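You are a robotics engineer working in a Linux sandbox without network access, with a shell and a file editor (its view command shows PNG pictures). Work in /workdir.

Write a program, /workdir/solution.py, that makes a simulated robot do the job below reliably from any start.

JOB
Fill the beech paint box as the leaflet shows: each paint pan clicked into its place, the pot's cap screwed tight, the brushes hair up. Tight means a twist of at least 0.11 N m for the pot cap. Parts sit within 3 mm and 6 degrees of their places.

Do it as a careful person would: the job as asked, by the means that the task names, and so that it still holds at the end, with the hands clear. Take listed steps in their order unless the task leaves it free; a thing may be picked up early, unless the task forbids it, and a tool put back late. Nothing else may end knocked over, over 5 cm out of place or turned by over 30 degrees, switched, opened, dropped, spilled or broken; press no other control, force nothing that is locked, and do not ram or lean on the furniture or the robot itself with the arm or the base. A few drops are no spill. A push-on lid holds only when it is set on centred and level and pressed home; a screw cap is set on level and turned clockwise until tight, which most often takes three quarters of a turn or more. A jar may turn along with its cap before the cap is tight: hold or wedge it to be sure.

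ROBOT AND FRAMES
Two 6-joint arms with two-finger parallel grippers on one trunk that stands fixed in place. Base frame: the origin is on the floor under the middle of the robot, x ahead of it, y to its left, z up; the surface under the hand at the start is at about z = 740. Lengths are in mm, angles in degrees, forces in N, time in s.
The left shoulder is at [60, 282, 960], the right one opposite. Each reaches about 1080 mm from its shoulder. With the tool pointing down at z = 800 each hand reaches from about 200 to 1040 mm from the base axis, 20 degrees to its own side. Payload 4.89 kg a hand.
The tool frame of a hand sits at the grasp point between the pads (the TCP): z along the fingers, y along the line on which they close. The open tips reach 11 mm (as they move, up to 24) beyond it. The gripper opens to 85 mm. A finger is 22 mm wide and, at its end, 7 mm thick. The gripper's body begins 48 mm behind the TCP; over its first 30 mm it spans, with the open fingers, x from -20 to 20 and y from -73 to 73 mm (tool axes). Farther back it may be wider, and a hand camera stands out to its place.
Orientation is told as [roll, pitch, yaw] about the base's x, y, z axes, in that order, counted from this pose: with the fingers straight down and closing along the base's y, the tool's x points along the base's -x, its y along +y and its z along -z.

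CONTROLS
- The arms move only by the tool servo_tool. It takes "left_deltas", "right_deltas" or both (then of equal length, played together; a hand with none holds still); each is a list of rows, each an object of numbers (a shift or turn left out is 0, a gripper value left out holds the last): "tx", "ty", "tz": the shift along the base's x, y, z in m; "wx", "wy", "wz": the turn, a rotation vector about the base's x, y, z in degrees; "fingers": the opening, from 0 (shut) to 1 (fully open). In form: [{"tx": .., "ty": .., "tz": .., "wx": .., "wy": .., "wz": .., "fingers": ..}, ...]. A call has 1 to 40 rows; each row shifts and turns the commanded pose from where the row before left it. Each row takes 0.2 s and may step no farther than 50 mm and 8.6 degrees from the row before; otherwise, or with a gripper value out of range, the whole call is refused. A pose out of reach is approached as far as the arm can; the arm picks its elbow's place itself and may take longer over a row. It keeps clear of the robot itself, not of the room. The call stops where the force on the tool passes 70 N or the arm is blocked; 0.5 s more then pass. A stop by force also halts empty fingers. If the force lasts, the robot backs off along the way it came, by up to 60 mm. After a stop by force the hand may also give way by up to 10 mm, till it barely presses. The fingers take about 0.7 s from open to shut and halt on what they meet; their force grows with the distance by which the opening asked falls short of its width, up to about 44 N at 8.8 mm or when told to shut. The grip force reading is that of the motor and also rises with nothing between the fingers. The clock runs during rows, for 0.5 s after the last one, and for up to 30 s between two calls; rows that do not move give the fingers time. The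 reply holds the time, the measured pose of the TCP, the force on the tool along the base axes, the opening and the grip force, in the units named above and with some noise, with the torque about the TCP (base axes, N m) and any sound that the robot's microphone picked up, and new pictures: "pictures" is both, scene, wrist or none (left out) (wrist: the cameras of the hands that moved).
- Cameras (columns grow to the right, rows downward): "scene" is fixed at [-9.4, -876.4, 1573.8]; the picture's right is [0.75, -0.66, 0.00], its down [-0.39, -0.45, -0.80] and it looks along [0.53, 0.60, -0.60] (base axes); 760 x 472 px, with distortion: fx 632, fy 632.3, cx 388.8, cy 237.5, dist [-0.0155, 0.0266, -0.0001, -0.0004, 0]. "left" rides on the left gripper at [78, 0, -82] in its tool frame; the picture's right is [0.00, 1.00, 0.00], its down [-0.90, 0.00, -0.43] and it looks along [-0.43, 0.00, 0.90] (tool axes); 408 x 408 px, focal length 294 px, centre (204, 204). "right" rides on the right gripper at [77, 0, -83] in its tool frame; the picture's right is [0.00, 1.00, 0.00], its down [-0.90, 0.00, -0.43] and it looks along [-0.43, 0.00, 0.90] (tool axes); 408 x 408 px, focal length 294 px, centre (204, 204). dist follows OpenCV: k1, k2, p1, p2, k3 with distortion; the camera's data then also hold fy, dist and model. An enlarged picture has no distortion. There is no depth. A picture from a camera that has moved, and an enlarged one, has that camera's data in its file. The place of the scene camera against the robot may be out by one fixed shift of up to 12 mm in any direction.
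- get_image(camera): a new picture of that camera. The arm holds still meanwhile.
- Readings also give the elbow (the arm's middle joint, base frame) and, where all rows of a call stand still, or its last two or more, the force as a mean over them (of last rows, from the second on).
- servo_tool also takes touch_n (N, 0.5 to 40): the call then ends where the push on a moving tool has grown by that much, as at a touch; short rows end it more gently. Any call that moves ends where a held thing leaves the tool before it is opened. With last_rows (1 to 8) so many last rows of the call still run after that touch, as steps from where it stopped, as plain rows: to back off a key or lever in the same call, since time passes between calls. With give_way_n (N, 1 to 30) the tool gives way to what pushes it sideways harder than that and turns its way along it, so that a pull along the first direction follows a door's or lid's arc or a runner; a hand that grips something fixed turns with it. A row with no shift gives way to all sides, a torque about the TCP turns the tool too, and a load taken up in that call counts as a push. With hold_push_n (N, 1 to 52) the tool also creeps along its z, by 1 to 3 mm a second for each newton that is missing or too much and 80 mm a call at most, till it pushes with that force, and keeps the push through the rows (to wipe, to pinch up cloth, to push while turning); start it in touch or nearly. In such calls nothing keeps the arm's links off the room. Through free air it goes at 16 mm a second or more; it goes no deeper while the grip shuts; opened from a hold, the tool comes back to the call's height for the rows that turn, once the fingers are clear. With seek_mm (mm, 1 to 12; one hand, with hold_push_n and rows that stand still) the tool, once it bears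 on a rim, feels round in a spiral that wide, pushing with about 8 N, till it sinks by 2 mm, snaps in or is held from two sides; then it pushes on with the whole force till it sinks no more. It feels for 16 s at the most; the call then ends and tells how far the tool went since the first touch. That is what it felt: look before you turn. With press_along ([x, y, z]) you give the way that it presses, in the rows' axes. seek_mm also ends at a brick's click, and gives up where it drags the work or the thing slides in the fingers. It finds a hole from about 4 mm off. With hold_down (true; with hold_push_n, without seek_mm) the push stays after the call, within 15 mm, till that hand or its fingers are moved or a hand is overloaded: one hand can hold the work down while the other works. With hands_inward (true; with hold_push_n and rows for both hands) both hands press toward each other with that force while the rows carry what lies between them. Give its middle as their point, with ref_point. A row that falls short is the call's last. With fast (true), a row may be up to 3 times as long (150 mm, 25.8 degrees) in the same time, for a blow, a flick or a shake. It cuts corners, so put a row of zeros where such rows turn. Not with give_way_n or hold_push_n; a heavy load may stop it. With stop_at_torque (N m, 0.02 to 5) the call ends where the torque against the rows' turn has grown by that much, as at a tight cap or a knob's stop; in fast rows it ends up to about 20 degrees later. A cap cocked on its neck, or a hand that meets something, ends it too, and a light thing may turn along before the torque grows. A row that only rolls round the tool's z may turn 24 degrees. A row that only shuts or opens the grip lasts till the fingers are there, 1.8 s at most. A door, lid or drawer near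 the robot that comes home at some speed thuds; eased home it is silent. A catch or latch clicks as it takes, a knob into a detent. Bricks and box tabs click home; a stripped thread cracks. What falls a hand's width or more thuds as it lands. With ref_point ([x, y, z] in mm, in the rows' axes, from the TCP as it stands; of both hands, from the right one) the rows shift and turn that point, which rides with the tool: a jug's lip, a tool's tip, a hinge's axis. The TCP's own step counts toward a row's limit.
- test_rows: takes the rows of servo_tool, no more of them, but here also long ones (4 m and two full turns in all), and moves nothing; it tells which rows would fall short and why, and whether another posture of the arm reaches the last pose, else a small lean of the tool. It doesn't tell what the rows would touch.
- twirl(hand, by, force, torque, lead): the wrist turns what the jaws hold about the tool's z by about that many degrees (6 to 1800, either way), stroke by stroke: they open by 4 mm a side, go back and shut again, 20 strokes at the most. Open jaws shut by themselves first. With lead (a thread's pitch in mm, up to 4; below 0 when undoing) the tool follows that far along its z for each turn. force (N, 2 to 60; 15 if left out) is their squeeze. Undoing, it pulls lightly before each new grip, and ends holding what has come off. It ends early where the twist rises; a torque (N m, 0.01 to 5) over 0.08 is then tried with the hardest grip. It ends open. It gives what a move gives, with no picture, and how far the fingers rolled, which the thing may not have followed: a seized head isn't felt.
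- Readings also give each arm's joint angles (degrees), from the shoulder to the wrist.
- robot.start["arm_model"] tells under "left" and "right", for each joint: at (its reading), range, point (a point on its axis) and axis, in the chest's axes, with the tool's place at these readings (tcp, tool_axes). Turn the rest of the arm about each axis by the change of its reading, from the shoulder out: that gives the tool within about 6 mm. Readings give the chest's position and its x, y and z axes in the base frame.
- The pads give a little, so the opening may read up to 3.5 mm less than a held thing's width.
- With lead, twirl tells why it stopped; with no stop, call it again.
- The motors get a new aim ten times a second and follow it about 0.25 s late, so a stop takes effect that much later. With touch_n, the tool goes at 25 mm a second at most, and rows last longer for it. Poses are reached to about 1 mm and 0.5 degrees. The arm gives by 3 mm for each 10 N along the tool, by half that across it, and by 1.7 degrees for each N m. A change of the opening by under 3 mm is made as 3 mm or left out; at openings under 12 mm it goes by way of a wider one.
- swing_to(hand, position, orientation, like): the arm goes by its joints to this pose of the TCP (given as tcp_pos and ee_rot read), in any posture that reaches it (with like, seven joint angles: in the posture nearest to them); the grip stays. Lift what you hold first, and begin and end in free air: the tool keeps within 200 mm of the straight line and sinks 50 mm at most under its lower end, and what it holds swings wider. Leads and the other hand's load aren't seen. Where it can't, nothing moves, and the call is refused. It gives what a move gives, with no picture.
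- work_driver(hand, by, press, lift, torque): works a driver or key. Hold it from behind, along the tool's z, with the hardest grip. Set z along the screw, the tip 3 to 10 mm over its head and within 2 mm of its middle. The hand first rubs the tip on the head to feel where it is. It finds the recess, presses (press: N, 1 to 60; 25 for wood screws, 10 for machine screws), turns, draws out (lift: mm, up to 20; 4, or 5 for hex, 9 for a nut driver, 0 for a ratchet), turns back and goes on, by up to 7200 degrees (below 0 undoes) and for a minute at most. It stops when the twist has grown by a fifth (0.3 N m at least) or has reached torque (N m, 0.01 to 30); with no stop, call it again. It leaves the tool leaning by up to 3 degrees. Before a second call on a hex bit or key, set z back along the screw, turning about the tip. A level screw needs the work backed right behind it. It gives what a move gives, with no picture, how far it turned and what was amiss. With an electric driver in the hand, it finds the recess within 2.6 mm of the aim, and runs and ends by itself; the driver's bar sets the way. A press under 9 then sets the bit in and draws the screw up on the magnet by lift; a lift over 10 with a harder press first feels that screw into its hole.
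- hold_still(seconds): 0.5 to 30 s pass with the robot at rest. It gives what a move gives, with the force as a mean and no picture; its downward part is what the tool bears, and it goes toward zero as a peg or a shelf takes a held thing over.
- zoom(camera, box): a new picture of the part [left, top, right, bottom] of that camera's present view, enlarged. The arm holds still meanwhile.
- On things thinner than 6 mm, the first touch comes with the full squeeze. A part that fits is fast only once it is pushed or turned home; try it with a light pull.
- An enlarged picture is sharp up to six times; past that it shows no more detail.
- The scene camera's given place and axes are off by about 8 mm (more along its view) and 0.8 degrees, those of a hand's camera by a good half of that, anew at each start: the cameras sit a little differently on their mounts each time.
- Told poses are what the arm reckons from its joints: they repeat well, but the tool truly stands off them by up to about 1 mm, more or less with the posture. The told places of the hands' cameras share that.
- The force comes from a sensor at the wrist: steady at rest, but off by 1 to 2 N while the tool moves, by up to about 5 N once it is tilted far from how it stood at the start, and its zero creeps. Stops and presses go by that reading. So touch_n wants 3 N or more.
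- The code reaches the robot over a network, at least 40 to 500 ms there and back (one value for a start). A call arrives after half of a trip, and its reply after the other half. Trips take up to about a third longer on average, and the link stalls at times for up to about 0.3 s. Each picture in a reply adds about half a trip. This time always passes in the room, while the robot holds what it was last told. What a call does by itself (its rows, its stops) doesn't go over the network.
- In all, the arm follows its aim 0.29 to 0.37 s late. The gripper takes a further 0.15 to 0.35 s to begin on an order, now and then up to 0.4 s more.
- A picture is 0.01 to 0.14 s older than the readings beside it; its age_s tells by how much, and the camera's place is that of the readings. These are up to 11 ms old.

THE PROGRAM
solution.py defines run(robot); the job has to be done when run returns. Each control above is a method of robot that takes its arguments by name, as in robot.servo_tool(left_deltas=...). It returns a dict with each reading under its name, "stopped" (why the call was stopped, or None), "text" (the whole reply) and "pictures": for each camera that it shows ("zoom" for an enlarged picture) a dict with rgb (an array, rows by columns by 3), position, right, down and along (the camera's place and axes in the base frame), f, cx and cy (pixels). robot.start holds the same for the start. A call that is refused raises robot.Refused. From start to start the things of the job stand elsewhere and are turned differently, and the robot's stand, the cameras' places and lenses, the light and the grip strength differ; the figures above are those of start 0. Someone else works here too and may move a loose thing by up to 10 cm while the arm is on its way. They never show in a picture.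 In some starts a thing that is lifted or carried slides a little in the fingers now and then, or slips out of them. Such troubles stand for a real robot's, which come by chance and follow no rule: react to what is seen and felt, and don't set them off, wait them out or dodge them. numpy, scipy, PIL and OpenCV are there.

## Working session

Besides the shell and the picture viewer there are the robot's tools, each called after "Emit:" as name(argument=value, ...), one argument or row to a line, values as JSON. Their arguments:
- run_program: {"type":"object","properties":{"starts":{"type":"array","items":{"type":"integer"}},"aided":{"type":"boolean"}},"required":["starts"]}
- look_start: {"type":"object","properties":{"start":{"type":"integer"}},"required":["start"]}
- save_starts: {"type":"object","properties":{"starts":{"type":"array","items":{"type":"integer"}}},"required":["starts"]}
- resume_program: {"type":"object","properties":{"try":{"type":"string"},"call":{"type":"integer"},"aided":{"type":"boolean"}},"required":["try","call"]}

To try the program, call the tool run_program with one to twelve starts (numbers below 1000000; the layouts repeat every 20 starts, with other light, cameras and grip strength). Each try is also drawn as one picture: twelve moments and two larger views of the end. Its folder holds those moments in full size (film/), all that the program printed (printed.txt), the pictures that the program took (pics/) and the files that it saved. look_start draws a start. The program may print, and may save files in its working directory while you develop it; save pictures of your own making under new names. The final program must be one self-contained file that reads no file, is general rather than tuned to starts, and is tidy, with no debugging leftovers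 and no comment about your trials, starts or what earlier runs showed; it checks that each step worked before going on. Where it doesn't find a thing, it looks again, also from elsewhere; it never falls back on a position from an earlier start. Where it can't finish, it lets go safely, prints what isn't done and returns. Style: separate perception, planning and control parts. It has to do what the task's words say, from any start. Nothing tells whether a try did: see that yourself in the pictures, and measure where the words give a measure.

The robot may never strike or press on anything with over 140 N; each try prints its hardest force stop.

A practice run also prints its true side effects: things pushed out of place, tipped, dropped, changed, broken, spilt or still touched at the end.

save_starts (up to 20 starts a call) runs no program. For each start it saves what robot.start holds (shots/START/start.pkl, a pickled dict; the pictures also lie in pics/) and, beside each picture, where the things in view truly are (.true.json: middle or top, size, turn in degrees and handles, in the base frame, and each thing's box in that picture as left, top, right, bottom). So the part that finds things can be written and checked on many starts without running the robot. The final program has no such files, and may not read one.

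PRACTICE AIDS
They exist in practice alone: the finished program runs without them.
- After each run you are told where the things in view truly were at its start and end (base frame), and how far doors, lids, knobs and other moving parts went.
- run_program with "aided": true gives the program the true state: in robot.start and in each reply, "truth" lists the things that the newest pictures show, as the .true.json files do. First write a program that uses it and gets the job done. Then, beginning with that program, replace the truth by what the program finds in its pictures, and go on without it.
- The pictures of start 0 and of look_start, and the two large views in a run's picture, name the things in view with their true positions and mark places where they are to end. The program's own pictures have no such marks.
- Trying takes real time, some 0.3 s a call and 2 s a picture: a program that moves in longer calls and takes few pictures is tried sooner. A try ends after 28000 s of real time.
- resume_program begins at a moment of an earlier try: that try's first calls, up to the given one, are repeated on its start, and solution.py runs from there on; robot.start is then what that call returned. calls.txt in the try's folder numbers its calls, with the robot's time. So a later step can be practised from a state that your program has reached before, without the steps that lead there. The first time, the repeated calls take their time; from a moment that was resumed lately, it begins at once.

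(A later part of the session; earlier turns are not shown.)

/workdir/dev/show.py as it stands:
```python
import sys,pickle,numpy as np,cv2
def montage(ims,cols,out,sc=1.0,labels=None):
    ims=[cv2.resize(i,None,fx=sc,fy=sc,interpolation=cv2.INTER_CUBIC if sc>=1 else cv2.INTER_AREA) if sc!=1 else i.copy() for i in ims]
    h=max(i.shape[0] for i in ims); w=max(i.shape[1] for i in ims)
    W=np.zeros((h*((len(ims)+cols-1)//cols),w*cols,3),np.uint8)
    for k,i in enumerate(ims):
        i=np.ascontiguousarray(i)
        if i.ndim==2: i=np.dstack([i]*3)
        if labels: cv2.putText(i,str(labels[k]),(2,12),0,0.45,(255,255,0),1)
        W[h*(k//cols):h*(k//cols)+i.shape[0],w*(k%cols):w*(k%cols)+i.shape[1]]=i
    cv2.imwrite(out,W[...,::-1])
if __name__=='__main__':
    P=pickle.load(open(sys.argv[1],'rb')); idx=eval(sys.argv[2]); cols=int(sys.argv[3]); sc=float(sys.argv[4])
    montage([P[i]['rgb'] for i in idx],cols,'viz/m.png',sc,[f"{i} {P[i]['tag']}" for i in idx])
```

View /workdir/runs/014_start1/film.png

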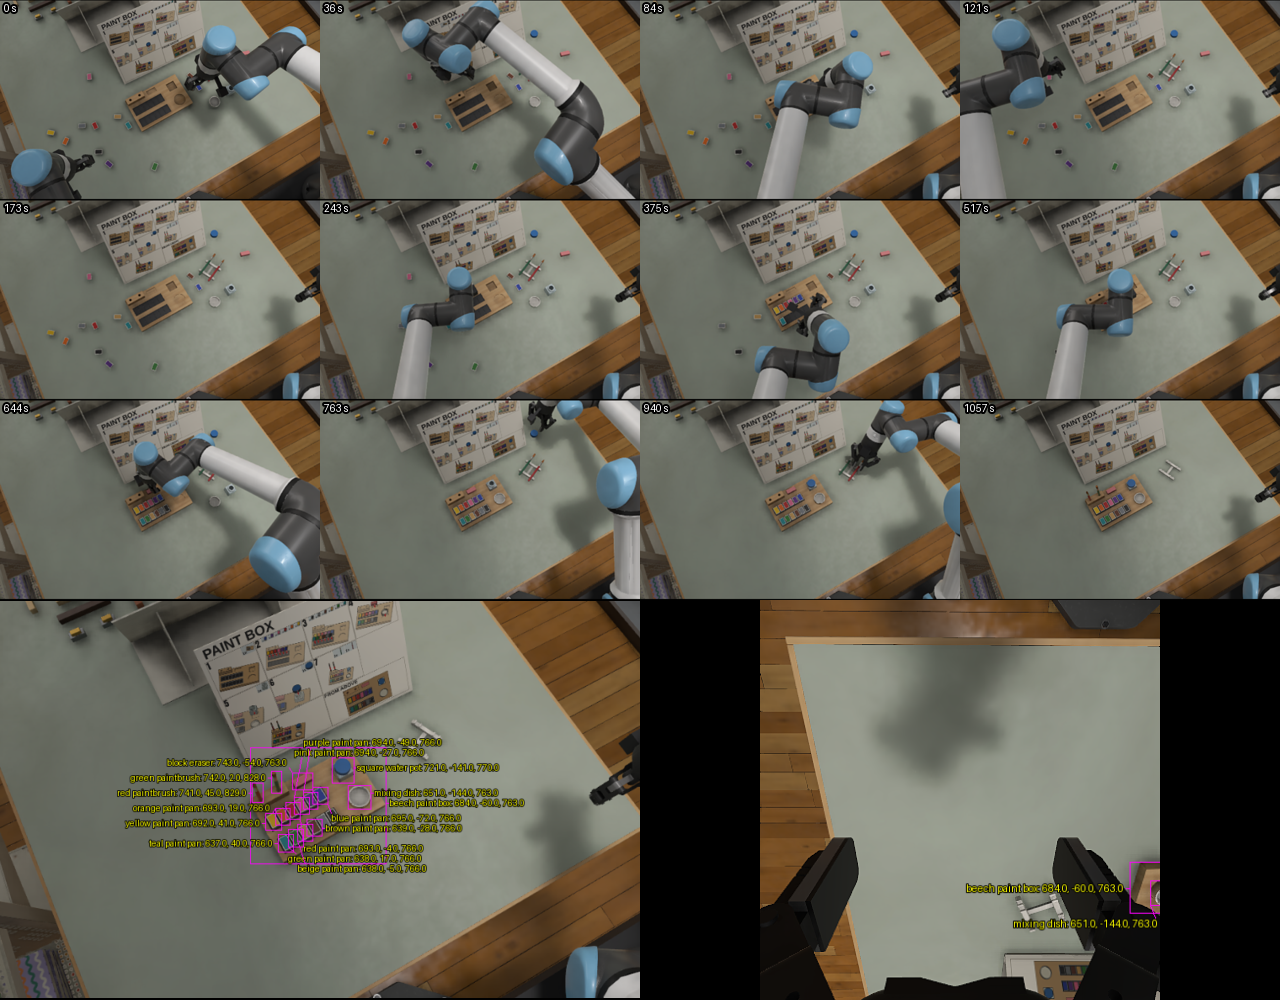

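```bash
cd /workdir/runs && grep -v "  judge" 014_start3/log.txt | awk '/checkpoint .* pink/{f=1} /checkpoint .* purple/{f=0} /checkpoint .* green pan/{f=1} /checkpoint .* beige/{f=0} /checkpoint .* eraser/{f=1} f' | cut -c1-230 | head -150
```

```text
[208s p93] checkpoint 173 pink pan
[208s p93] plan pink pan right True [  0.    0.   28.4   0.  180.    0. ] 30 [597.66  62.42 765.16]
[217s p94] lying pink pan 0.83 1.0 [-0.67  0.06  0.45  0.01 -0.15  0.02]
[223s p94] gripped [400.1, 281.0, 768.5] [0.0, -0.3, 26.1] F [0.6, -0.7, 0.8] M [0.09, 0.08, 0.01] gap 0.0 27.3 |  
[225s p94] TROUBLE pink pan the fingers did not get hold of it
[228s p97] view_box 0.87 [-0.65  0.17  0.33 -0.02 -0.06 -0.11]
[228s p97] find pink pan [399.6  281.25 744.43] 105
[235s p99] no path right [467.49 281.38 940.21 129.6  -99.3  -17.85] [ 47.1  62.1  22.2  67.3  79.3 -59.7] [370.2  342.92 940.61 151.22  55.04   9.7 ]
[235s p99] TROUBLE pink pan there is no clear way for the arm
[238s p102] view_box 0.84 [ 0.12 -0.3   0.1   0.08  0.06 -0.07]
[246s p105] find pink pan [ 578.11 -171.    749.06] 20
[253s p108] locate pink pan evidence 0 [ 593.88 -164.49  743.46] up [-0.03 -0.08  1.  ]
[259s p109] find pink pan [ 579.18 -171.53  749.06] 20
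[268s p112] locate pink pan evidence 0 [ 594.06 -164.7   744.26] up [-0.06 -0.08  1.  ]
[276s p113] find pink pan [421.04 235.29 749.12] 20
[284s p116] locate pink pan evidence 238 [421.37 235.53 745.22] up [0. 0. 1.]
[284s p116] plan pink pan left True [  0.    0.   28.4   0.  180.    0. ] 30 [597.69  62.97 765.09]
[290s p117] lying pink pan 0.75 1.0 [-0.12  0.09  0.65 -0.   -0.17  0.04]
[295s p117] gripped [422.1, 235.4, 767.6] [-0.1, 0.2, 28.1] F [-0.2, -0.2, -0.1] M [0.01, -0.03, -0.01] gap 30.0 34.2 |  
[295s p118] grip 0.73 190 [ 0.56 -1.03  0.01 -0.   -0.02 -0.09] [ -0.33  -1.01  28.05  -0.13 179.58  -0.32]
[299s p119] load 0.62 0.09 0.23 [ 0.1   0.    0.01  0.   -0.07  0.22]
[299s p120] box 0.9 1374 [-0.01  0.19 -0.18  0.29  0.12  0.06]
[302s p121] load 0.71 0.04 0.07 [ 0.03  0.03  0.01  0.   -0.06  0.04]
[302s p122] box 0.91 825 [-0.12  0.02  0.37 -0.09 -0.09  0.01]
[302s p122] miss [-0.06 -0.5   7.41  0.42  0.22  0.11]
[304s p123] load 0.7 0.04 0.07 [ 0.04  0.03  0.01  0.01 -0.06  0.04]
[304s p124] box 0.92 834 [ 0.01  0.04 -0.02  0.   -0.06 -0.01]
[304s p124] miss [ 0.42 -0.05  7.16  0.42  0.16  0.13]
[306s p124] touch at 1.2 [597.8, 64.2, 789.5] [0.0, 0.6, 89.9] F [0.0, -0.2, 1.1] M [0.02, -0.02, -0.03] gap 30.0 33.7 | stopped in row 4 (left hand): the force on the tool changed by as much 
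[307s p124] press -0.2 [597.9, 64.4, 788.1] [-0.1, 0.5, 89.9] F [-0.4, -0.5, 1.2] M [0.07, -0.08, -0.01] gap 30.0 34.4 | stopped in row 7 (left hand): the force on the tool changed by as much snap
[310s p125] seated 0.95 182 1.0 [ 0.18 -0.08  0.1   0.08 -1.27  0.01]
[397s p153] checkpoint 316 green pan
[397s p153] plan green pan left True [  0.    0.   28.4   0.  180.    0. ] 30 [543.05 108.51 765.38]
[400s p154] lying green pan 0.79 0.99 [-0.42  0.15  0.38 -0.   -0.1   0.09]
[405s p154] gripped [691.3, 127.3, 768.6] [0.1, 0.1, 7.4] F [-0.4, -0.6, 0.4] M [0.09, -0.09, -0.04] gap 30.0 33.8 |  
[405s p155] grip 0.34 191 [-0.88 -0.87 -0.01 -0.    0.   -0.46] [  1.3   -0.88  28.59  -0.62 179.82   0.24]
[410s p156] load 0.67 1.26 0.2 [-0.88 -0.9  -0.    0.   -0.01 -0.2 ]
[410s p157] box 0.88 968 [ 0.13  0.38 -0.19  0.1   0.07  0.04]
[410s p157] TROUBLE green pan it slid in the fingers
[419s p157] set down [691.4, 129.3, 768.9] [0.0, 0.3, 7.6] F [-0.2, -0.8, 1.6] M [0.06, 0.02, 0.0] gap 30.0 33.7 | stopped in row 15 (left hand): the force on the tool changed by as muc 
[425s p160] view_box 0.73 [ 0.    0.45  0.   -0.17 -0.16 -0.05]
[425s p160] find green pan [689.58 130.23 745.09] 105
[440s p163] locate green pan evidence 97 [689.89 128.87 745.05] up [-0.06  0.01  1.  ]
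[457s p166] locate green pan evidence 262 [690.24 128.58 745.49] up [0.   0.01 1.  ]
[457s p166] plan green pan left True [  0.    0.   28.4   0.  180.    0. ] 30 [543.97 108.42 765.09]
[463s p167] lying green pan 0.8 0.99 [ 0.17  0.05  0.48  0.   -0.14 -0.13]
[468s p167] gripped [690.4, 128.2, 767.2] [-0.2, -0.5, 7.8] F [-0.1, -0.2, 0.0] M [-0.02, -0.03, -0.02] gap 30.0 34.2 |  
[468s p168] grip 0.24 190 [-1.36 -0.93  0.    0.    0.    0.16] [   1.02   -0.9    27.95    0.42 -179.64    0.28]
[474s p169] load 0.71 0.91 0.13 [ 0.03 -0.91  0.01 -0.   -0.04  0.13]
[474s p170] box 0.83 976 [ 0.08 -0.63  0.34  0.17  0.07  0.07]
[474s p170] TROUBLE green pan it slid in the fingers
[483s p170] set down [690.4, 129.4, 767.2] [-0.2, -0.5, 7.9] F [-0.2, -0.4, 1.1] M [0.02, 0.0, 0.02] gap 30.0 33.6 | stopped in row 15 (left hand): the force on the tool changed by as muc 
[489s p173] view_box 0.74 [-0.05  0.76 -0.16 -0.11 -0.1  -0.08]
[489s p173] find green pan [689.8  129.87 744.1 ] 105
[504s p176] locate green pan evidence 111 [690.19 128.75 745.5 ] up [-0.06 -0.02  1.  ]
[521s p179] locate green pan evidence 257 [690.5  128.87 745.41] up [0. 0. 1.]
[521s p179] plan green pan left True [  0.    0.   28.4   0.  180.    0. ] 30 [544.12 108.39 765.09]
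[529s p180] lying green pan 0.79 0.99 [-0.06  0.08  0.47  0.   -0.13 -0.09]
[534s p180] gripped [690.4, 129.3, 767.6] [-0.3, -0.2, 7.4] F [0.0, -0.5, 0.3] M [0.05, -0.01, 0.01] gap 30.0 33.1 |  
[534s p181] grip 0.31 190 [ 0.51 -0.96 -0.    0.   -0.   -0.22] [ -0.6   -0.93  28.53   0.07 179.99  -0.49]
[539s p182] load 0.69 1.03 0.2 [ 0.42 -0.94  0.01 -0.    0.01  0.19]
[539s p183] box 0.82 983 [ 0.06 -0.52  0.26  0.23  0.1   0.07]
[539s p183] TROUBLE green pan it slid in the fingers
[548s p183] set down [690.6, 130.4, 767.5] [-0.5, 0.1, 7.6] F [-0.2, -0.5, 1.1] M [0.01, -0.03, -0.01] gap 30.0 33.9 | stopped in row 15 (left hand): the force on the tool changed by as muc 
[554s p186] view_box 0.76 [ 0.16  0.29 -0.12 -0.22 -0.16 -0.08]
[554s p186] find green pan [689.72 130.84 743.98] 105
[569s p189] locate green pan evidence 99 [690.43 129.97 745.05] up [-0.06  0.04  1.  ]
[586s p192] locate green pan evidence 252 [690.63 129.6  745.57] up [ 0.   -0.01  1.  ]
[586s p192] plan green pan left False [  0.    0.   25.9   0.  180.    0. ] 30 [440.    60.   743.99]
[593s p193] lying green pan 0.8 0.99 [ 0.03 -0.01  0.39 -0.   -0.09  0.  ]
[598s p193] gripped [690.7, 129.0, 766.8] [0.3, -0.4, 7.9] F [0.0, -0.3, 0.3] M [0.05, 0.0, 0.01] gap 30.0 33.7 |  
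[598s p194] grip 0.18 190 [-0.5  -0.9  -0.   -0.    0.   -0.15] [   0.13   -0.92   26.99    0.71 -179.67   -0.53]
[607s p194] set down [439.9, 59.6, 766.9] [0.2, -0.2, -29.7] F [0.4, 0.0, 1.3] M [0.03, 0.04, 0.0] gap 30.0 33.5 | stopped in row 15 (left hand): the force on the tool changed by as muc 
[609s p194] plan green pan left True [  0.    0.   28.4   0.  180.    0. ] 30 [543.9  108.17 765.09]
[611s p195] lying green pan 0.82 0.96 [ 0.28 -0.77  0.5   0.01 -0.1   0.03]
[617s p195] gripped [440.4, 58.8, 767.8] [0.2, -0.2, -29.7] F [0.0, 0.0, 0.3] M [-0.03, 0.0, -0.03] gap 30.0 33.6 |  
[617s p196] grip 0.68 190 [-0.08 -0.89  0.02 -0.   -0.02  0.24] [   0.8    -0.92   28.01    0.06 -179.79   -0.48]
[620s p197] load 0.85 0.04 0.14 [ 0.03 -0.    0.02 -0.   -0.02 -0.14]
[620s p198] box 0.74 1329 [ 0.08 -0.46  0.13  0.15  0.09 -0.02]
[623s p199] load 0.75 0.04 0.27 [ 0.03 -0.02  0.02  0.   -0.06 -0.26]
[623s p200] box 0.69 706 [ 0.39 -0.33 -0.2  -0.15 -0.08 -0.06]
[623s p200] miss [ 0.21 -0.58  7.36 -0.02  0.12  0.15]
[625s p201] load 0.79 0.03 0.29 [ 0.03 -0.01  0.02  0.   -0.05 -0.29]
[625s p202] box 0.71 709 [ 0.18 -0.   -0.16  0.    0.02  0.01]
[625s p202] miss [-0.69  0.07  7.6  -0.01  0.1   0.15]
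[627s p203] load 0.77 0.03 0.29 [ 0.02 -0.01  0.02  0.   -0.04 -0.28]
[627s p204] box 0.7 696 [ 0.05 -0.07  0.02  0.   -0.11  0.03]
[627s p204] miss [ 0.51 -0.03  6.54 -0.02  0.2   0.12]
[628s p204] touch at 2.0 [543.0, 107.1, 790.0] [0.2, -0.1, -90.2] F [-0.3, 0.0, 0.9] M [-0.03, -0.03, -0.04] gap 30.0 33.3 | stopped in row 4 (left hand): the force on the tool changed by as much 
[630s p204] press 2.0 [543.4, 107.1, 790.0] [0.2, -0.1, -90.2] F [0.2, 0.2, 0.7] M [0.0, 0.03, -0.02] gap 30.0 34.0 | stopped in row 7 (left hand): the force on the tool changed by as much 
[633s p204] plan green pan left False [  0.    0.   39.7   0.  180.    0. ] 0 [543.41 107.62 766.81]
[635s p205] lying green pan 0.88 1.0 [ 0.3   0.21  0.3   0.   -0.09 -0.14]
[638s p205] on top [542.5, 107.6, 795.6] [-0.2, 0.3, -90.2] F [-0.5, -0.1, 1.5] M [-0.05, -0.04, 0.0] gap 0.0 23.8 | stopped in row 13 (left hand): the force on the tool changed by as muc 
[641s p205] pressed [542.4, 108.0, 794.1] [-0.2, 0.2, -90.2] F [-12.7, 6.1, 51.9] M [0.18, 0.25, -0.02] gap 0.0 23.8 |  snap
[643s p206] seated 0.94 182 1.0 [ 0.65  0.34  0.09  0.13 -1.2   0.06]
[755s p243] checkpoint 548 eraser
[755s p243] plan eraser left True [  0.     0.    30.76 180.    -0.     0.  ] 18 [646.29  33.26 762.51]
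[758s p244] lying eraser 0.76 1.0 [-0.74  0.42  0.22 -0.    0.01 -2.41]
[764s p244] gripped [469.8, -182.4, 770.5] [-0.3, -0.1, -73.2] F [0.2, 0.3, 1.3] M [-0.06, 0.04, -0.02] gap 16.4 33.8 |  
[764s p245] grip 0.62 87 [-0.46  1.84  0.01 -0.01  0.03 -1.  ] [  0.44  -1.8   31.14 179.73   1.46  -0.15]
[768s p246] load 0.51 1.58 0.37 [-0.02 -1.58  0.01  0.01  0.02  0.37]
[768s p247] box 0.76 1091 [-0.08 -0.    0.15  0.03  0.16 -0.07]
[768s p247] TROUBLE eraser it slid in the fingers
[776s p247] set down [472.0, -181.2, 770.4] [-0.4, -0.1, -72.2] F [-0.1, 0.6, 2.0] M [-0.05, 0.04, -0.02] gap 16.4 34.6 | stopped in row 15 (left hand): the force on the tool changed by as muc 
[782s p250] view_box 0.76 [ 0.13  0.6  -0.49  0.02 -0.2   0.05]
[782s p250] find eraser [ 471.09 -181.65  746.89] 105
[792s p253] locate eraser evidence 103 [ 472.35 -180.82  747.98] up [-0.   -0.02  1.  ]
[806s p256] locate eraser evidence 68 [ 471.4  -180.93  747.33] up [-0.    0.99 -0.13]
[806s p256] plan eraser left False [  0.    17.64  25.64 100.84 100.84 -41.77] 42 [ 440.   -120.    747.09]
[816s p257] lying eraser 0.57 1.0 [ 0.18 -0.26 -1.68  0.04  0.09 -0.01]
[822s p257] gripped [453.5, -185.2, 763.1] [-1.0, 52.5, -162.6] F [2.1, -1.1, -0.1] M [0.11, 0.18, 0.18] gap 38.4 32.4 |  
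[822s p258] grip 0.78 84 [-0.46  0.01  0.06 -0.03 -0.45  0.06] [   5.79   -0.42   29.8  -101.32 -101.17   42.51]
[831s p258] set down [440.0, -102.9, 766.3] [-1.2, -44.9, -89.3] F [-2.8, 3.1, 1.9] M [-0.22, -0.36, 0.29] gap 38.4 33.0 | stopped in row 15 (left hand): the force on the tool changed by as muc 
[833s p258] plan eraser left True [  0.     0.    30.76 180.    -0.     0.  ] 18 [646.9   33.19 762.09]
[837s p259] lying eraser 0.45 1.0 [-2.34 -2.52  0.02 -0.01  0.    0.08]
[837s p259] plan eraser left True [  0.     0.    30.76 180.    -0.     0.  ] 18 [646.9   33.19 762.09]
[838s p260] lying eraser 0.42 1.0 [-0.33  0.01  0.03 -0.01  0.01 -0.06]
[843s p260] gripped [438.0, -120.0, 769.9] [0.3, -0.1, -179.7] F [-0.2, 0.2, 0.1] M [-0.07, -0.05, -0.02] gap 14.4 33.8 |  
[843s p261] grip 0.41 64 [-0.78 -0.73 -0.    0.01  0.    0.32] [  -0.78    0.7    30.48 -179.8     0.47    0.05]
[848s p262] load 0.43 0.41 0.33 [-0.15 -0.38 -0.    0.    0.   -0.33]
[848s p263] box 0.69 1100 [-0.35 -0.71  0.6   0.04  0.18 -0.09]
[850s p264] load 0.36 5.45 0.45 [ 4.21  3.47  0.02  0.   -0.   -0.45]
[850s p265] box 0.83 548 [ 0.25 -0.02  0.21 -0.03 -0.06  0.  ]
[850s p265] TROUBLE eraser it slid in the fingers
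[858s p265] set down [438.0, -120.1, 769.8] [0.3, -0.2, -179.9] F [-0.8, -0.2, 1.2] M [0.02, -0.09, 0.01] gap 14.4 34.3 | stopped in row 15 (left hand): the force on the tool changed by as muc 
[865s p268] view_box 0.75 [ 0.1   0.42 -0.66  0.27 -0.07  0.16]
[865s p268] find eraser [ 436.48 -122.09  747.74] 105
[874s p271] locate eraser evidence 148 [ 440.91 -121.04  749.45] up [-0.    1.    0.01]
[890s p274] locate eraser evidence 132 [ 440.8  -121.31  748.83] up [ 0.    1.   -0.01]
[890s p274] plan eraser left False [  0.    17.64  25.64 100.84 100.84 -41.77] 42 [ 440.   -120.    747.09]
[896s p275] lying eraser 0.78 0.89 [-0.   -0.02 -0.38  0.01 -0.24 -0.01]
[902s p275] gripped [439.0, -138.8, 765.7] [-0.1, 45.1, -90.4] F [4.0, -4.5, 4.4] M [0.23, 0.28, 0.22] gap 38.4 34.0 |  
[902s p276] grip 0.75 97 [ 1.2   0.   -0.71 -0.02 -0.23 -0.  ] [   5.75    1.19   31.55 -100.82 -101.01   41.91]
[911s p276] set down [421.1, -120.3, 766.8] [-0.4, -45.1, 0.1] F [0.7, -0.8, 0.8] M [0.06, 0.05, 0.04] gap 38.4 33.7 | stopped in row 15 (left hand): the force on the tool changed by as muc 
[913s p276] plan eraser left True [  0.     0.    30.76   0.   180.     0.  ] 18 [646.59  33.25 762.09]
[917s p277] lying eraser 0.77 1.0 [-2.1  -0.68  0.22  0.02 -0.04  0.13]
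[922s p277] gripped [440.5, -120.3, 770.2] [-0.2, -0.1, 89.9] F [-0.2, -0.4, 0.6] M [0.06, -0.04, 0.01] gap 16.4 33.7 |  
[922s p278] grip 0.63 86 [ 0.15 -1.83  0.01  0.   -0.04 -0.99] [  -0.49   -1.83   30.89    1.47 -179.9    -0.01]
[926s p279] load 0.47 0.02 0.09 [ 0.01  0.01  0.    0.   -0.01 -0.09]
[926s p280] box 0.81 894 [-0.5  -0.47  0.46 -0.06 -0.03  0.06]
[928s p281] load 0.55 0.48 0.09 [ 0.48 -0.04  0.    0.   -0.   -0.09]
[928s p282] box 0.94 534 [ 0.07  0.06  0.13 -0.07  0.   -0.08]
[928s p282] miss [-0.03  0.38  8.56 -0.42 -0.    0.14]
[930s p282] touch at 4.6 [644.6, 33.7, 790.2] [-0.3, -0.1, 90.8] F [-0.1, -0.1, 1.1] M [0.03, -0.05, 0.0] gap 16.4 34.3 | stopped in row 4 (left hand): the force on the tool changed by as much 
[933s p283] load 0.51 0.4 0.04 [ 0.4  -0.03  0.    0.   -0.01 -0.04]
[933s p284] box 0.93 534 [ 0.05 -0.01  0.04  0.    0.01  0.02]
[933s p284] miss [-0.1   0.36  8.72 -0.42  0.01  0.13]
[935s p284] touch at 4.3 [644.6, 33.6, 789.8] [-0.3, -0.1, 90.8] F [-0.6, -0.5, 1.2] M [0.01, -0.09, 0.0] gap 16.4 33.5 | stopped in row 4 (left hand): the force on the tool changed by as much 
[937s p285] load 0.48 0.54 0.13 [ 0.54 -0.01  0.    0.   -0.   -0.13]
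[937s p286] box 0.93 538 [-0.1  -0.13 -0.37  0.    0.03 -0.03]
```

```bash
cd /workdir/runs && grep -v "  judge" 014_start3/log.txt | awk '/checkpoint .* cap/{f=1} f' | cut -c1-250 | head -50
```

```text
[1168s p360] checkpoint 833 cap
[1168s p360] plan cap left True [  0.    0.   28.6 180.   -0.    0. ] 34 [622.15 -52.87 789.04]
[1178s p360] missed [418.0, -371.6, 821.3] [0.0, 0.1, -176.3] F [-0.6, 0.0, 0.1] M [-0.03, -0.13, -0.04] gap 45.2 0.0 |  
[1178s p360] TROUBLE cap the arm did not get where it was sent
[1179s p360] missed [418.1, -371.1, 824.9] [0.1, 0.1, -176.1] F [-0.7, -0.3, 0.1] M [0.01, -0.13, -0.01] gap 45.2 0.2 |  
[1179s p360] TROUBLE cap the arm did not get where it was sent
[1180s p360] missed [418.1, -371.1, 824.7] [0.1, 0.1, -176.1] F [-0.5, -1.0, 0.0] M [0.1, -0.1, -0.02] gap 45.2 0.1 |  
[1180s p360] TROUBLE cap the arm did not get where it was sent
[1181s p360] missed [418.2, -371.1, 824.8] [0.1, 0.1, -176.1] F [-0.4, -0.4, 0.2] M [0.01, -0.08, -0.01] gap 45.2 0.0 |  
[1181s p360] TROUBLE cap the arm did not get where it was sent
[1182s p360] missed [418.1, -371.1, 824.8] [0.1, 0.1, -176.1] F [-0.6, -0.6, 0.2] M [0.04, -0.11, -0.01] gap 45.2 0.0 |  
[1182s p360] TROUBLE cap the arm did not get where it was sent
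[1183s p360] missed [418.1, -371.1, 824.8] [0.1, 0.1, -176.1] F [-1.1, -0.5, 0.1] M [0.02, -0.17, 0.0] gap 45.2 0.1 |  
[1183s p360] TROUBLE cap the arm did not get where it was sent
[1184s p360] missed [418.2, -371.1, 824.8] [0.1, 0.1, -176.1] F [-0.2, -0.6, 0.3] M [0.03, -0.05, -0.02] gap 45.2 0.0 |  
[1184s p360] TROUBLE cap the arm did not get where it was sent
[1185s p360] missed [418.2, -371.1, 824.8] [0.1, 0.1, -176.1] F [-0.3, -0.4, 0.0] M [0.01, -0.08, -0.02] gap 45.2 0.0 |  
[1185s p360] TROUBLE cap the arm did not get where it was sent
[1186s p360] missed [418.1, -371.1, 824.8] [0.1, 0.1, -176.1] F [-0.4, -0.4, 0.0] M [0.01, -0.1, -0.01] gap 45.2 0.1 |  
[1186s p360] TROUBLE cap the arm did not get where it was sent
[1186s p360] missed [418.1, -371.1, 824.8] [0.1, 0.1, -176.1] F [-0.4, -0.4, 0.0] M [0.01, -0.09, -0.02] gap 45.2 0.1 |  
[1187s p360] missed [418.1, -371.1, 824.8] [0.1, 0.1, -176.1] F [-0.5, -0.6, 0.1] M [0.03, -0.11, -0.01] gap 45.2 0.1 |  
```

```bash
cd /workdir/runs && grep -v "  judge" 014_start0/log.txt | awk '/checkpoint .* cap/{f=1} f' | grep -v "view_box\|locate\| find " | cut -c1-230 | head -110
```

```text
[923s p243] checkpoint 553 cap
[923s p243] plan cap right True [   0.      0.     28.6   127.28 -127.28    0.  ] 34 [633.36  81.87 789.78]
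[926s p244] lying cap 0.7 0.83 [-0.75 -1.16  0.66  0.11 -0.01 -8.44]
[934s p244] gripped [591.5, -334.4, 768.5] [0.0, -0.2, 81.4] F [-0.2, 0.1, 0.7] M [0.0, 0.0, 0.02] gap 34.4 44.1 |  
[934s p245] grip 0.74 208 [ 0.4   0.25 -0.01 -0.03  0.01  0.07] [  -1.2    -0.4    28.71  127.06 -127.36   -0.13]
[940s p246] load 0.72 0.06 0.13 [ 0.06  0.    0.   -0.02  0.01 -0.12]
[940s p247] box 0.91 730 [ 0.46 -0.   -0.35 -0.12 -0.08  0.02]
[944s p248] load 0.72 0.05 0.01 [ 0.05 -0.    0.   -0.01  0.01  0.  ]
[944s p249] box 0.97 395 [-0.06 -0.1   0.01 -0.04 -0.    0.04]
[944s p249] miss [ 0.36  0.14 11.8   0.12  0.15 -0.  ]
[947s p249] touch at 5.6 [633.4, 82.4, 816.9] [0.0, -0.3, 160.7] F [0.1, 0.0, 2.1] M [0.0, 0.01, 0.01] gap 34.4 43.4 | stopped in row 5 (right hand): the force on the tool changed by as muc 
[960s p249] stroke 50 j6 170 h 3.0 [633.6, 83.1, 814.3] [-0.2, -0.2, -139.0] F [-1.4, -0.6, 4.7] M [-0.02, 0.0, 0.05] gap 34.4 43.4 |  
[977s p249] regripped [633.9, 82.8, 814.8] [-0.1, 0.0, -163.3] F [-0.1, 0.3, 0.9] M [-0.06, -0.02, 0.04] gap 33.9 43.6 |  
[990s p249] stroke 56 j6 170 h 0.1 [633.5, 83.3, 811.9] [0.1, -0.1, -139.0] F [-1.3, -0.9, 4.3] M [0.02, 0.03, 0.06] gap 33.9 44.2 |  
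[1008s p249] regripped [633.9, 82.8, 812.2] [-0.1, -0.2, -163.1] F [-0.3, -0.2, 0.5] M [0.0, -0.03, 0.03] gap 33.9 43.5 |  
[1011s p249] stroke 56 j6 -92 h -0.7 [632.7, 81.5, 811.4] [-0.2, -0.2, 123.2] F [1.0, 0.6, 1.3] M [0.01, 0.01, -0.01] gap 33.9 44.2 | stopped in row 14 (right hand): the torque grew by the amount asked; t 
[1014s p249] tight j6 -85 h -0.8 [632.9, 81.5, 811.3] [0.0, -0.2, 115.8] F [0.3, -0.2, 1.3] M [0.0, 0.01, 0.02] gap 33.9 44.1 | stopped in row 6 (right hand): the torque grew by the amount asked; th 
[1018s p250] seated 0.86 168 0.68 [ 0.39  0.5   0.15  1.9  -2.19 -0.01]
[1018s p250] checkpoint 588 red brush
[1018s p250] plan red brush right True [  17.05    0.     60.69   -0.   -117.     -0.  ] 9 [ 644.03 -105.65  824.25]
[1022s p251] lying red brush 0.69 0.99 [ 0.18  0.19  0.95  0.13 -0.05  0.  ]
[1028s p251] gripped [752.8, -273.4, 773.4] [0.2, -26.8, 95.8] F [0.1, -0.2, 1.1] M [-0.04, 0.03, 0.03] gap 8.3 44.0 |  
[1028s p252] grip 0.43 166 [ 0.01 -0.98 -0.89 -0.09 -0.01 -0.  ] [-47.25  -0.98  43.32   0.04 116.85   0.14]
[1035s p253] load 0.49 0.39 0.03 [-0.02  0.36  0.1  -0.02  0.02  0.  ]
[1035s p254] box 0.31 178 [ 5.32 -9.39  0.12  0.09  0.21 -5.88]
[1035s p254] TROUBLE red brush the box is not where it was
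[1046s p254] set down [753.5, -275.0, 773.0] [0.4, -26.6, 95.8] F [-0.2, 0.0, 1.9] M [-0.01, -0.03, -0.01] gap 8.3 43.5 | stopped in row 15 (right hand): the force on the tool changed by as mu 
[1084s p263] plan red brush right True [  17.05    0.     60.69   -0.   -117.     -0.  ] 9 [ 644.07 -104.45  825.21]
[1090s p264] lying red brush 0.69 0.99 [ 0.18 -0.56  0.3  -0.06 -0.02  0.  ]
[1096s p264] gripped [754.4, -275.1, 772.7] [0.2, -26.9, 95.7] F [-0.1, -0.1, 1.4] M [-0.07, 0.01, 0.02] gap 8.3 43.6 |  
[1096s p265] grip 0.48 164 [-0.03 -1.07 -0.09 -0.25  0.02 -0.  ] [-46.68  -1.15  42.63  -0.27 117.16   0.29]
[1103s p266] load 0.58 0.2 0.09 [0.   0.3  0.01 0.09 0.   0.  ]
[1103s p267] box 0.32 149 [-3.36 -5.99 -0.35  0.    0.   -4.18]
[1103s p267] TROUBLE red brush the box is not where it was
[1114s p267] set down [753.8, -275.4, 772.8] [0.0, -26.8, 96.1] F [0.0, 0.0, 2.3] M [-0.03, 0.02, 0.01] gap 8.3 43.6 | stopped in row 15 (right hand): the force on the tool changed by as mu 
[1152s p276] plan red brush right True [  17.05    0.     60.69   -0.   -117.     -0.  ] 9 [ 644.11 -104.47  825.21]
[1157s p277] lying red brush 0.66 0.99 [ 0.18  0.25 -0.06  0.16 -0.01  0.  ]
[1164s p277] gripped [753.6, -274.2, 772.8] [0.3, -26.8, 95.9] F [-0.3, 0.0, 1.3] M [-0.06, -0.02, -0.01] gap 8.3 43.5 |  
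[1164s p278] grip 0.41 166 [-0.01 -0.95 -0.34 -0.06  0.01  0.  ] [-46.45  -0.89  43.03   0.2  116.87   0.13]
[1171s p279] load 0.51 0.46 0.03 [ 0.01  0.43  0.24  0.03 -0.    0.  ]
[1171s p280] box 0.13 191 [14.43  8.59 -0.35  0.   -0.02 -1.74]
[1171s p280] TROUBLE red brush the box is not where it was
[1181s p280] set down [752.6, -275.7, 772.8] [0.6, -26.4, 95.7] F [-0.6, 0.0, 2.5] M [0.01, -0.05, -0.04] gap 8.3 44.2 | stopped in row 15 (right hand): the force on the tool changed by as mu 
[1223s p289] plan red brush right False [ 21.89   0.    52.    -0.   -90.    -0.  ] 9 [500.   -60.   744.21]
[1230s p290] lying red brush 0.7 1.0 [ 0.08 -0.46 -0.21 -0.1  -0.01 -0.  ]
[1237s p290] gripped [752.4, -267.5, 776.0] [0.1, 0.1, 95.4] F [-0.2, -0.1, 0.9] M [0.03, -0.01, 0.02] gap 8.3 43.9 |  
[1237s p291] grip 0.39 261 [ 0.   -0.41  0.1  -0.24 -0.    0.  ] [-51.84  -0.04  21.51   0.08  90.    -0.05]
[1248s p291] set down [493.6, -46.1, 764.1] [0.2, 0.0, 120.1] F [0.0, -0.1, 1.9] M [0.04, -0.04, 0.0] gap 8.3 43.6 | stopped in row 15 (right hand): the force on the tool changed by as mu 
[1251s p291] plan red brush right False [ 24.69   0.    52.    -0.   -90.    -0.  ] 9 [470.     0.   744.21]
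[1256s p292] lying red brush 0.7 0.98 [-0.18  0.53  0.37  0.08  0.06 -0.  ]
[1263s p292] gripped [494.9, -46.2, 771.8] [0.1, -0.1, 120.6] F [-0.1, 0.6, 7.9] M [0.0, 0.01, 0.0] gap 0.0 33.8 |  
[1265s p292] TROUBLE red brush the fingers did not get hold of it
[1282s p302] stock red brush 0.61 0.7 [509.3  -53.19 755.32]
[1282s p302] stock green brush 0.69 0.9 [ 802.81 -271.05  755.39]
[1340s p314] plan red brush right True [  24.05    0.     64.25   -0.   -117.     -0.  ] 9 [ 644.27 -104.37  825.21]
[1345s p315] lying red brush 0.69 0.99 [ 0.04  1.03  0.34  0.31 -0.02 -0.  ]
[1352s p315] gripped [507.4, -52.9, 767.5] [-0.2, -26.7, 120.4] F [-0.2, 0.0, 1.1] M [-0.06, -0.05, 0.0] gap 8.0 43.8 |  
[1352s p316] grip 0.41 168 [ 0.03 -0.62 -0.41  0.07 -0.03 -0.  ] [-47.29  -0.73  50.31  -0.33 116.75  -0.16]
[1358s p317] load 0.53 0.81 0.22 [ 0.   -0.01 -0.77 -0.22  0.    0.  ]
[1358s p318] box 0.13 195 [13.22  7.38 -0.36  0.   -0.01 -2.41]
[1358s p318] TROUBLE red brush the box is not where it was
[1369s p318] set down [508.9, -53.9, 767.4] [-0.5, -26.7, 120.5] F [-0.2, 0.1, 1.8] M [-0.03, 0.0, 0.01] gap 8.0 44.0 | stopped in row 15 (right hand): the force on the tool changed by as mu 
[1406s p327] plan red brush right True [  24.05    0.     64.25   -0.   -117.     -0.  ] 9 [ 644.1  -104.51  825.21]
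[1410s p328] lying red brush 0.67 0.99 [ 0.03  0.24  0.75  0.1  -0.01  0.  ]
[1417s p328] gripped [509.0, -53.2, 768.4] [-0.3, -27.0, 120.5] F [0.1, -0.2, 1.0] M [-0.02, 0.0, 0.02] gap 8.0 43.5 |  
[1417s p329] grip 0.45 172 [ 0.1  -0.65  0.13 -0.13 -0.08 -0.  ] [-46.52  -0.58  50.57  -0.48 116.94  -0.21]
[1423s p330] load 0.6 0.11 0.03 [-0.    0.08  0.   -0.03  0.01  0.  ]
[1423s p331] box 0.09 199 [12.44  5.52 -0.36  0.   -0.01 -3.48]
[1423s p331] TROUBLE red brush the box is not where it was
[1434s p331] set down [509.4, -54.3, 768.6] [-0.3, -26.6, 120.7] F [-0.1, 0.3, 1.7] M [-0.05, -0.03, -0.01] gap 8.0 44.0 | stopped in row 15 (right hand): the force on the tool changed by as mu 
[1469s p340] plan red brush right False [ 21.89   0.    52.    -0.   -90.    -0.  ] 9 [470.     0.   744.21]
[1475s p341] lying red brush 0.65 0.99 [-0.04 -0.36  0.68 -0.08  0.04 -0.  ]
[1482s p341] gripped [504.2, -43.2, 765.7] [0.1, 0.1, 120.0] F [-0.4, 0.3, 0.6] M [-0.03, -0.01, 0.03] gap 8.3 44.0 |  
[1482s p342] grip 0.37 261 [ 0.08 -1.    0.13 -0.43 -0.06  0.  ] [-52.02  -0.48  21.72  -0.01  89.92  -0.05]
[1490s p342] set down [462.8, 12.1, 765.5] [0.2, 0.2, 120.0] F [-0.2, -0.2, 1.1] M [0.0, -0.04, 0.02] gap 8.3 43.8 | stopped in row 15 (right hand): the force on the tool changed by as mu 
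[1493s p342] plan red brush right True [  24.05    0.     64.25   -0.   -117.     -0.  ] 9 [ 644.12 -104.67  825.21]
[1496s p343] lying red brush 0.67 0.98 [ 0.07  0.51 -0.52  0.   -0.02  0.  ]
[1502s p343] gripped [468.6, 1.5, 768.8] [0.4, -27.2, 119.8] F [0.0, 0.1, 1.2] M [-0.07, -0.02, 0.03] gap 8.0 43.8 |  
[1502s p344] grip 0.43 172 [ 0.   -0.75 -0.24 -0.17  0.    0.  ] [-46.08  -0.63  51.3    0.11 117.26   0.16]
[1509s p345] load 0.52 0.1 0.04 [ 0.02  0.15 -0.03  0.04 -0.01 -0.  ]
[1509s p346] box 0.13 205 [10.01  1.38 -0.37 -0.    0.   -6.35]
[1509s p346] TROUBLE red brush the box is not where it was
[1519s p346] set down [469.4, 1.2, 768.8] [0.4, -27.4, 120.1] F [0.0, 0.0, 2.0] M [-0.01, 0.03, 0.03] gap 8.0 43.9 | stopped in row 15 (right hand): the force on the tool changed by as mu 
[1556s p355] plan red brush right True [  24.05    0.     64.25   -0.   -117.     -0.  ] 9 [ 643.94 -104.49  825.21]
[1560s p356] lying red brush 0.69 0.98 [ 0.05  0.49  0.2   0.17 -0.01  0.  ]
[1567s p356] gripped [469.3, 1.4, 767.7] [0.1, -27.3, 120.5] F [-0.4, 0.1, 1.0] M [-0.05, -0.06, -0.01] gap 8.0 44.5 |  
[1567s p357] grip 0.51 167 [ 0.07 -0.74  0.04 -0.07 -0.05  0.  ] [-46.47  -0.82  50.49  -0.21 117.3    0.07]
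[1573s p358] load 0.55 0.28 0.06 [ 0.06  0.21 -0.1  -0.04 -0.04  0.  ]
[1573s p359] box 0.54 150 [-1.48 -1.55 -0.38  0.   -0.   -0.93]
[1576s p360] load 0.54 0.24 0.13 [ 0.01  0.09 -0.05 -0.13  0.    0.  ]
[1576s p361] box 0.38 129 [ 0.71  1.07 -0.01  0.03 -0.    0.66]
[1576s p361] TROUBLE red brush the box is not where it was
[1587s p361] set down [468.8, 0.5, 767.7] [0.3, -27.1, 120.6] F [-0.3, 0.2, 2.0] M [-0.03, 0.0, 0.02] gap 8.0 43.9 | stopped in row 15 (right hand): the force on the tool changed by as mu 
[1610s p373] stock red brush 0.65 1.3 [471.6   -1.87 755.31]
[1610s p373] stock green brush 0.71 0.6 [ 803.86 -270.37  755.46]
[1670s p385] plan red brush right True [  24.05    0.     64.25   -0.   -117.     -0.  ] 9 [ 644.12 -104.53  825.21]
[1677s p386] lying red brush 0.68 0.98 [ 0.09  0.54  0.07 -0.03 -0.02  0.  ]
[1684s p386] gripped [468.4, 0.3, 767.8] [0.2, -26.9, 120.5] F [-0.5, 0.1, 1.0] M [-0.05, -0.08, -0.01] gap 8.0 43.8 |  
[1684s p387] grip 0.42 170 [ 0.04 -0.85 -0.01 -0.2  -0.03  0.  ] [-46.65  -0.73  50.08  -0.01 116.88   0.14]
[1691s p388] load 0.6 0.29 0.16 [-0.   -0.05  0.25 -0.16  0.01  0.  ]
[1691s p389] box 0.41 160 [-2.57 -4.6  -0.37  0.02 -0.   -3.38]
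[1691s p389] TROUBLE red brush the box is not where it was
[1701s p389] set down [467.9, -1.7, 767.6] [0.2, -26.4, 120.5] F [-0.4, 0.0, 1.2] M [0.0, -0.06, -0.02] gap 8.0 43.6 | stopped in row 15 (right hand): the force on the tool changed by as mu 
[1707s p389] checkpoint 922 green brush
[1707s p389] plan green brush right True [  17.05    0.     60.69   -0.   -117.     -0.  ] 9 [635.9  -62.32 823.86]
[1711s p390] lying green brush 0.64 0.99 [ 0.13  0.21 -0.18 -0.03 -0.05  0.  ]
[1718s p390] gripped [803.2, -267.2, 772.7] [0.2, -26.8, 94.5] F [-0.5, -0.6, 0.9] M [0.03, -0.02, -0.03] gap 8.3 43.5 |  
[1718s p391] grip 0.45 168 [ 0.   -1.14 -0.64 -0.15 -0.   -0.  ] [-47.01  -0.89  43.16   0.02 116.91  -0.08]
[1724s p392] load 0.45 0.48 0.14 [-0.03  0.6   0.18  0.13  0.03  0.  ]
[1724s p393] box 0.79 379 [-0.79  0.25 -1.3  -0.04 -0.13 -0.23]
```

```bash
cd /workdir && cat dev/lib.py dev/t17.py; tail -22 runs/014_start3/calls.txt | cut -c1-400 | head -8
```

```text
import sys,glob,pickle,time,json,re
sys.path.insert(0,'/workdir/dev')
for _f in sorted(glob.glob('/workdir/dev/p[0-9]_*.py')): exec(compile(open(_f).read(),_f,'exec'))
from show import montage
TAG=['']
VERBOSE=[True]
def log(*a):
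    if VERBOSE[0]: print(*a)
def brief(*a): pass
np.set_printoptions(precision=2,suppress=True,linewidth=170)
def overlay(pic,items,sc=1.0,bodies=(),matches=()):
    im=cv2.resize(pic.rgb.astype(np.uint8),None,fx=sc,fy=sc,interpolation=cv2.INTER_CUBIC)
    for shape,pose in items:
        _,px,n,l=visible_edges(pic,shape,pose,[pic.hand,*bodies])
        for u in ((px+.5)*sc-.5).round().astype(int): cv2.circle(im,tuple(map(int,u)),1,(255,0,0),-1) if sc>1.3 else cv2.line(im,tuple(map(int,u)),tuple(map(int,u)),(255,0,0))
    for m in matches:
        if m.picture is pic:
            for u,w in zip(((m.pixels+.5)*sc-.5).round().astype(int),m.weights):
                if w>0: cv2.line(im,tuple(map(int,u)),tuple(map(int,u)),(0,255,0))
    return im
def told_mount(start,side):
    T=frame(start[side+'_tcp_pos'],Rotation.from_euler('xyz',start[side+'_ee_rot'],degrees=True).as_matrix()@FINGERS_DOWN)
    return inverse(T)@camera_pose(start['pictures'][side])
def load_start(s): return pickle.load(open(f'/workdir/shots/{s%20}/start.pkl','rb'))
def truths(s):
    out={}
    for f in glob.glob(f'/workdir/shots/{s%20}/pics/*.true.json'):
        d=json.load(open(f)); d=d if isinstance(d,list) else d.get('things',d)
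        for t in d: out[t['name']]=t
    return out
def P6(T): return np.r_[T[:3,3],rotvec(T)]
def load_run(name):
    D=pickle.load(open(f'/workdir/runs/{name}/data.pkl','rb')); out=[]
    for d in D['pics']:
        T=d['told']; e=Eye(d['mount'],d['error'],d['scale'],d['doubt'],d.get('tt',(0.07,0,4.9)))
        p=Picture(dict(rgb=d['rgb'],position=T[:3,3],right=T[:3,0],down=T[:3,1],along=T[:3,2],f=d['f'],cx=d['centre'][0]+.5,cy=d['centre'][1]+.5),e,d['gap'])
        p.d=d; p.tag=d['tag']; out.append(p)
    return D,out
SH={t.name:t.shape for t in things_in_order()}

def world_at(p):
    d=p.d; w=World(things_in_order(),d['table'],d['box'],d['leaflet'],d['rests'])
    for t in w.things: t.pose,t.done=d['things'][t.name]
    return w
def named(w,n): return [t for t in w.things if t.name.startswith(n)][0]
exec(open('dev/lib.py').read())
D,P=load_run(sys.argv[1]); ims=[];lab=[]
for i in eval(sys.argv[2]):
    p=P[i]; d=p.d; items=[(BOX,d['box'])]; bod=[]
    if d['thing']:
        pose=d['tcp']@d['held']; items.append((SH[d['thing']],pose))
    ims.append(overlay(p,items,float(sys.argv[4]) if len(sys.argv)>4 else 1.0)); lab.append(f'{i} {p.tag}')
montage(ims,int(sys.argv[3]),'viz/m.png',1,labels=lab); print(P[i].rgb.shape)
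824 1159.7 s zoom
825 1159.9 s zoom
826 1161.8 s servo_tool
827 1161.9 s zoom
828 1162.1 s zoom
829 1164.4 s servo_tool
830 1165.8 s servo_tool
831 1167.1 s servo_tool
```

View /workdir/runs/014_start3/film.png

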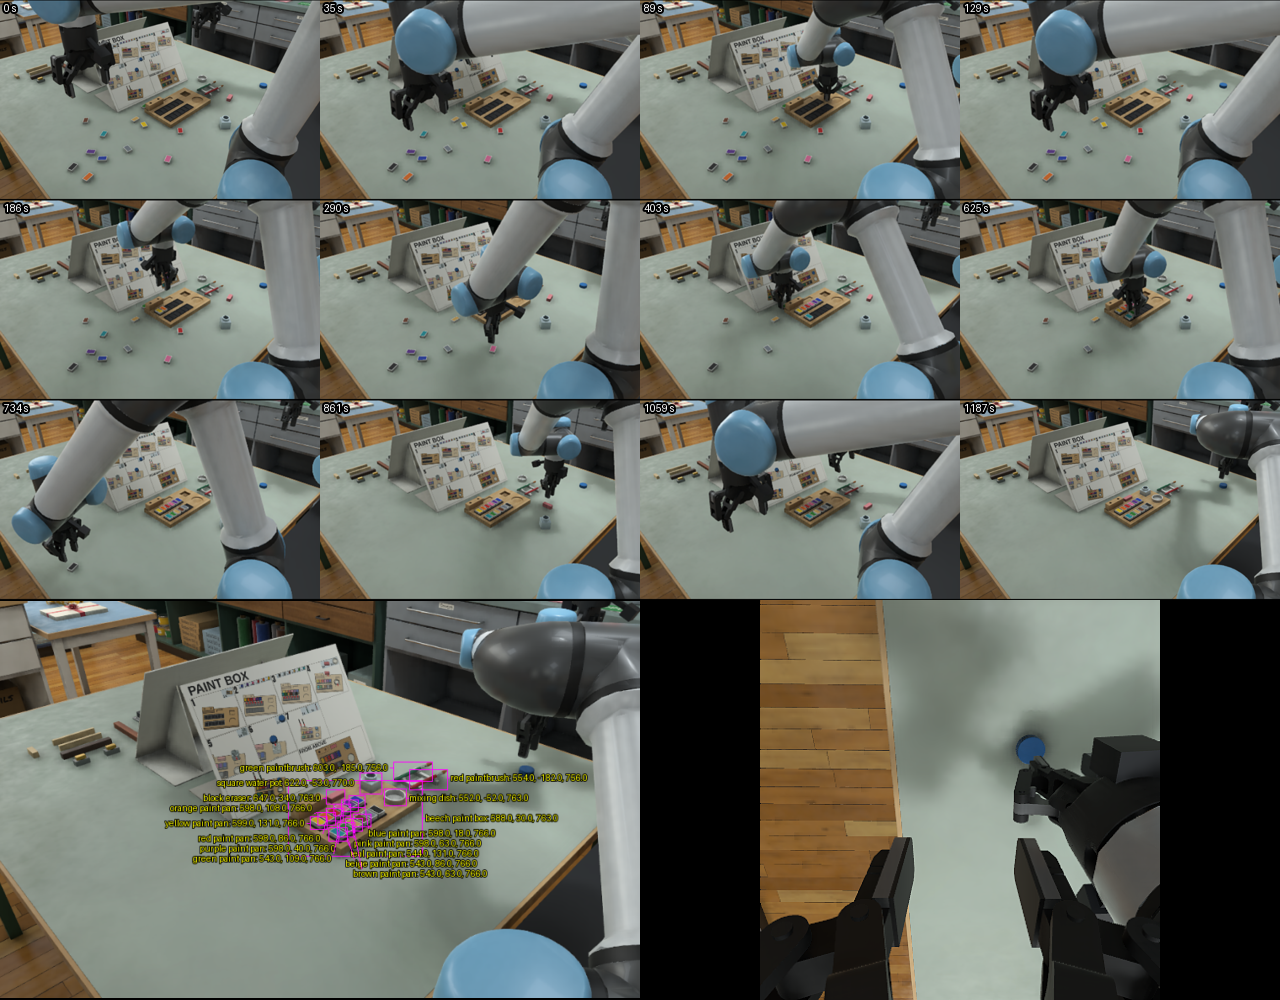

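```bash
cd /workdir && python3 dev/t17.py 014_start0 "[251,252,253,358,359,360,391,392]" 4
```

```text
(408, 408, 3)
```

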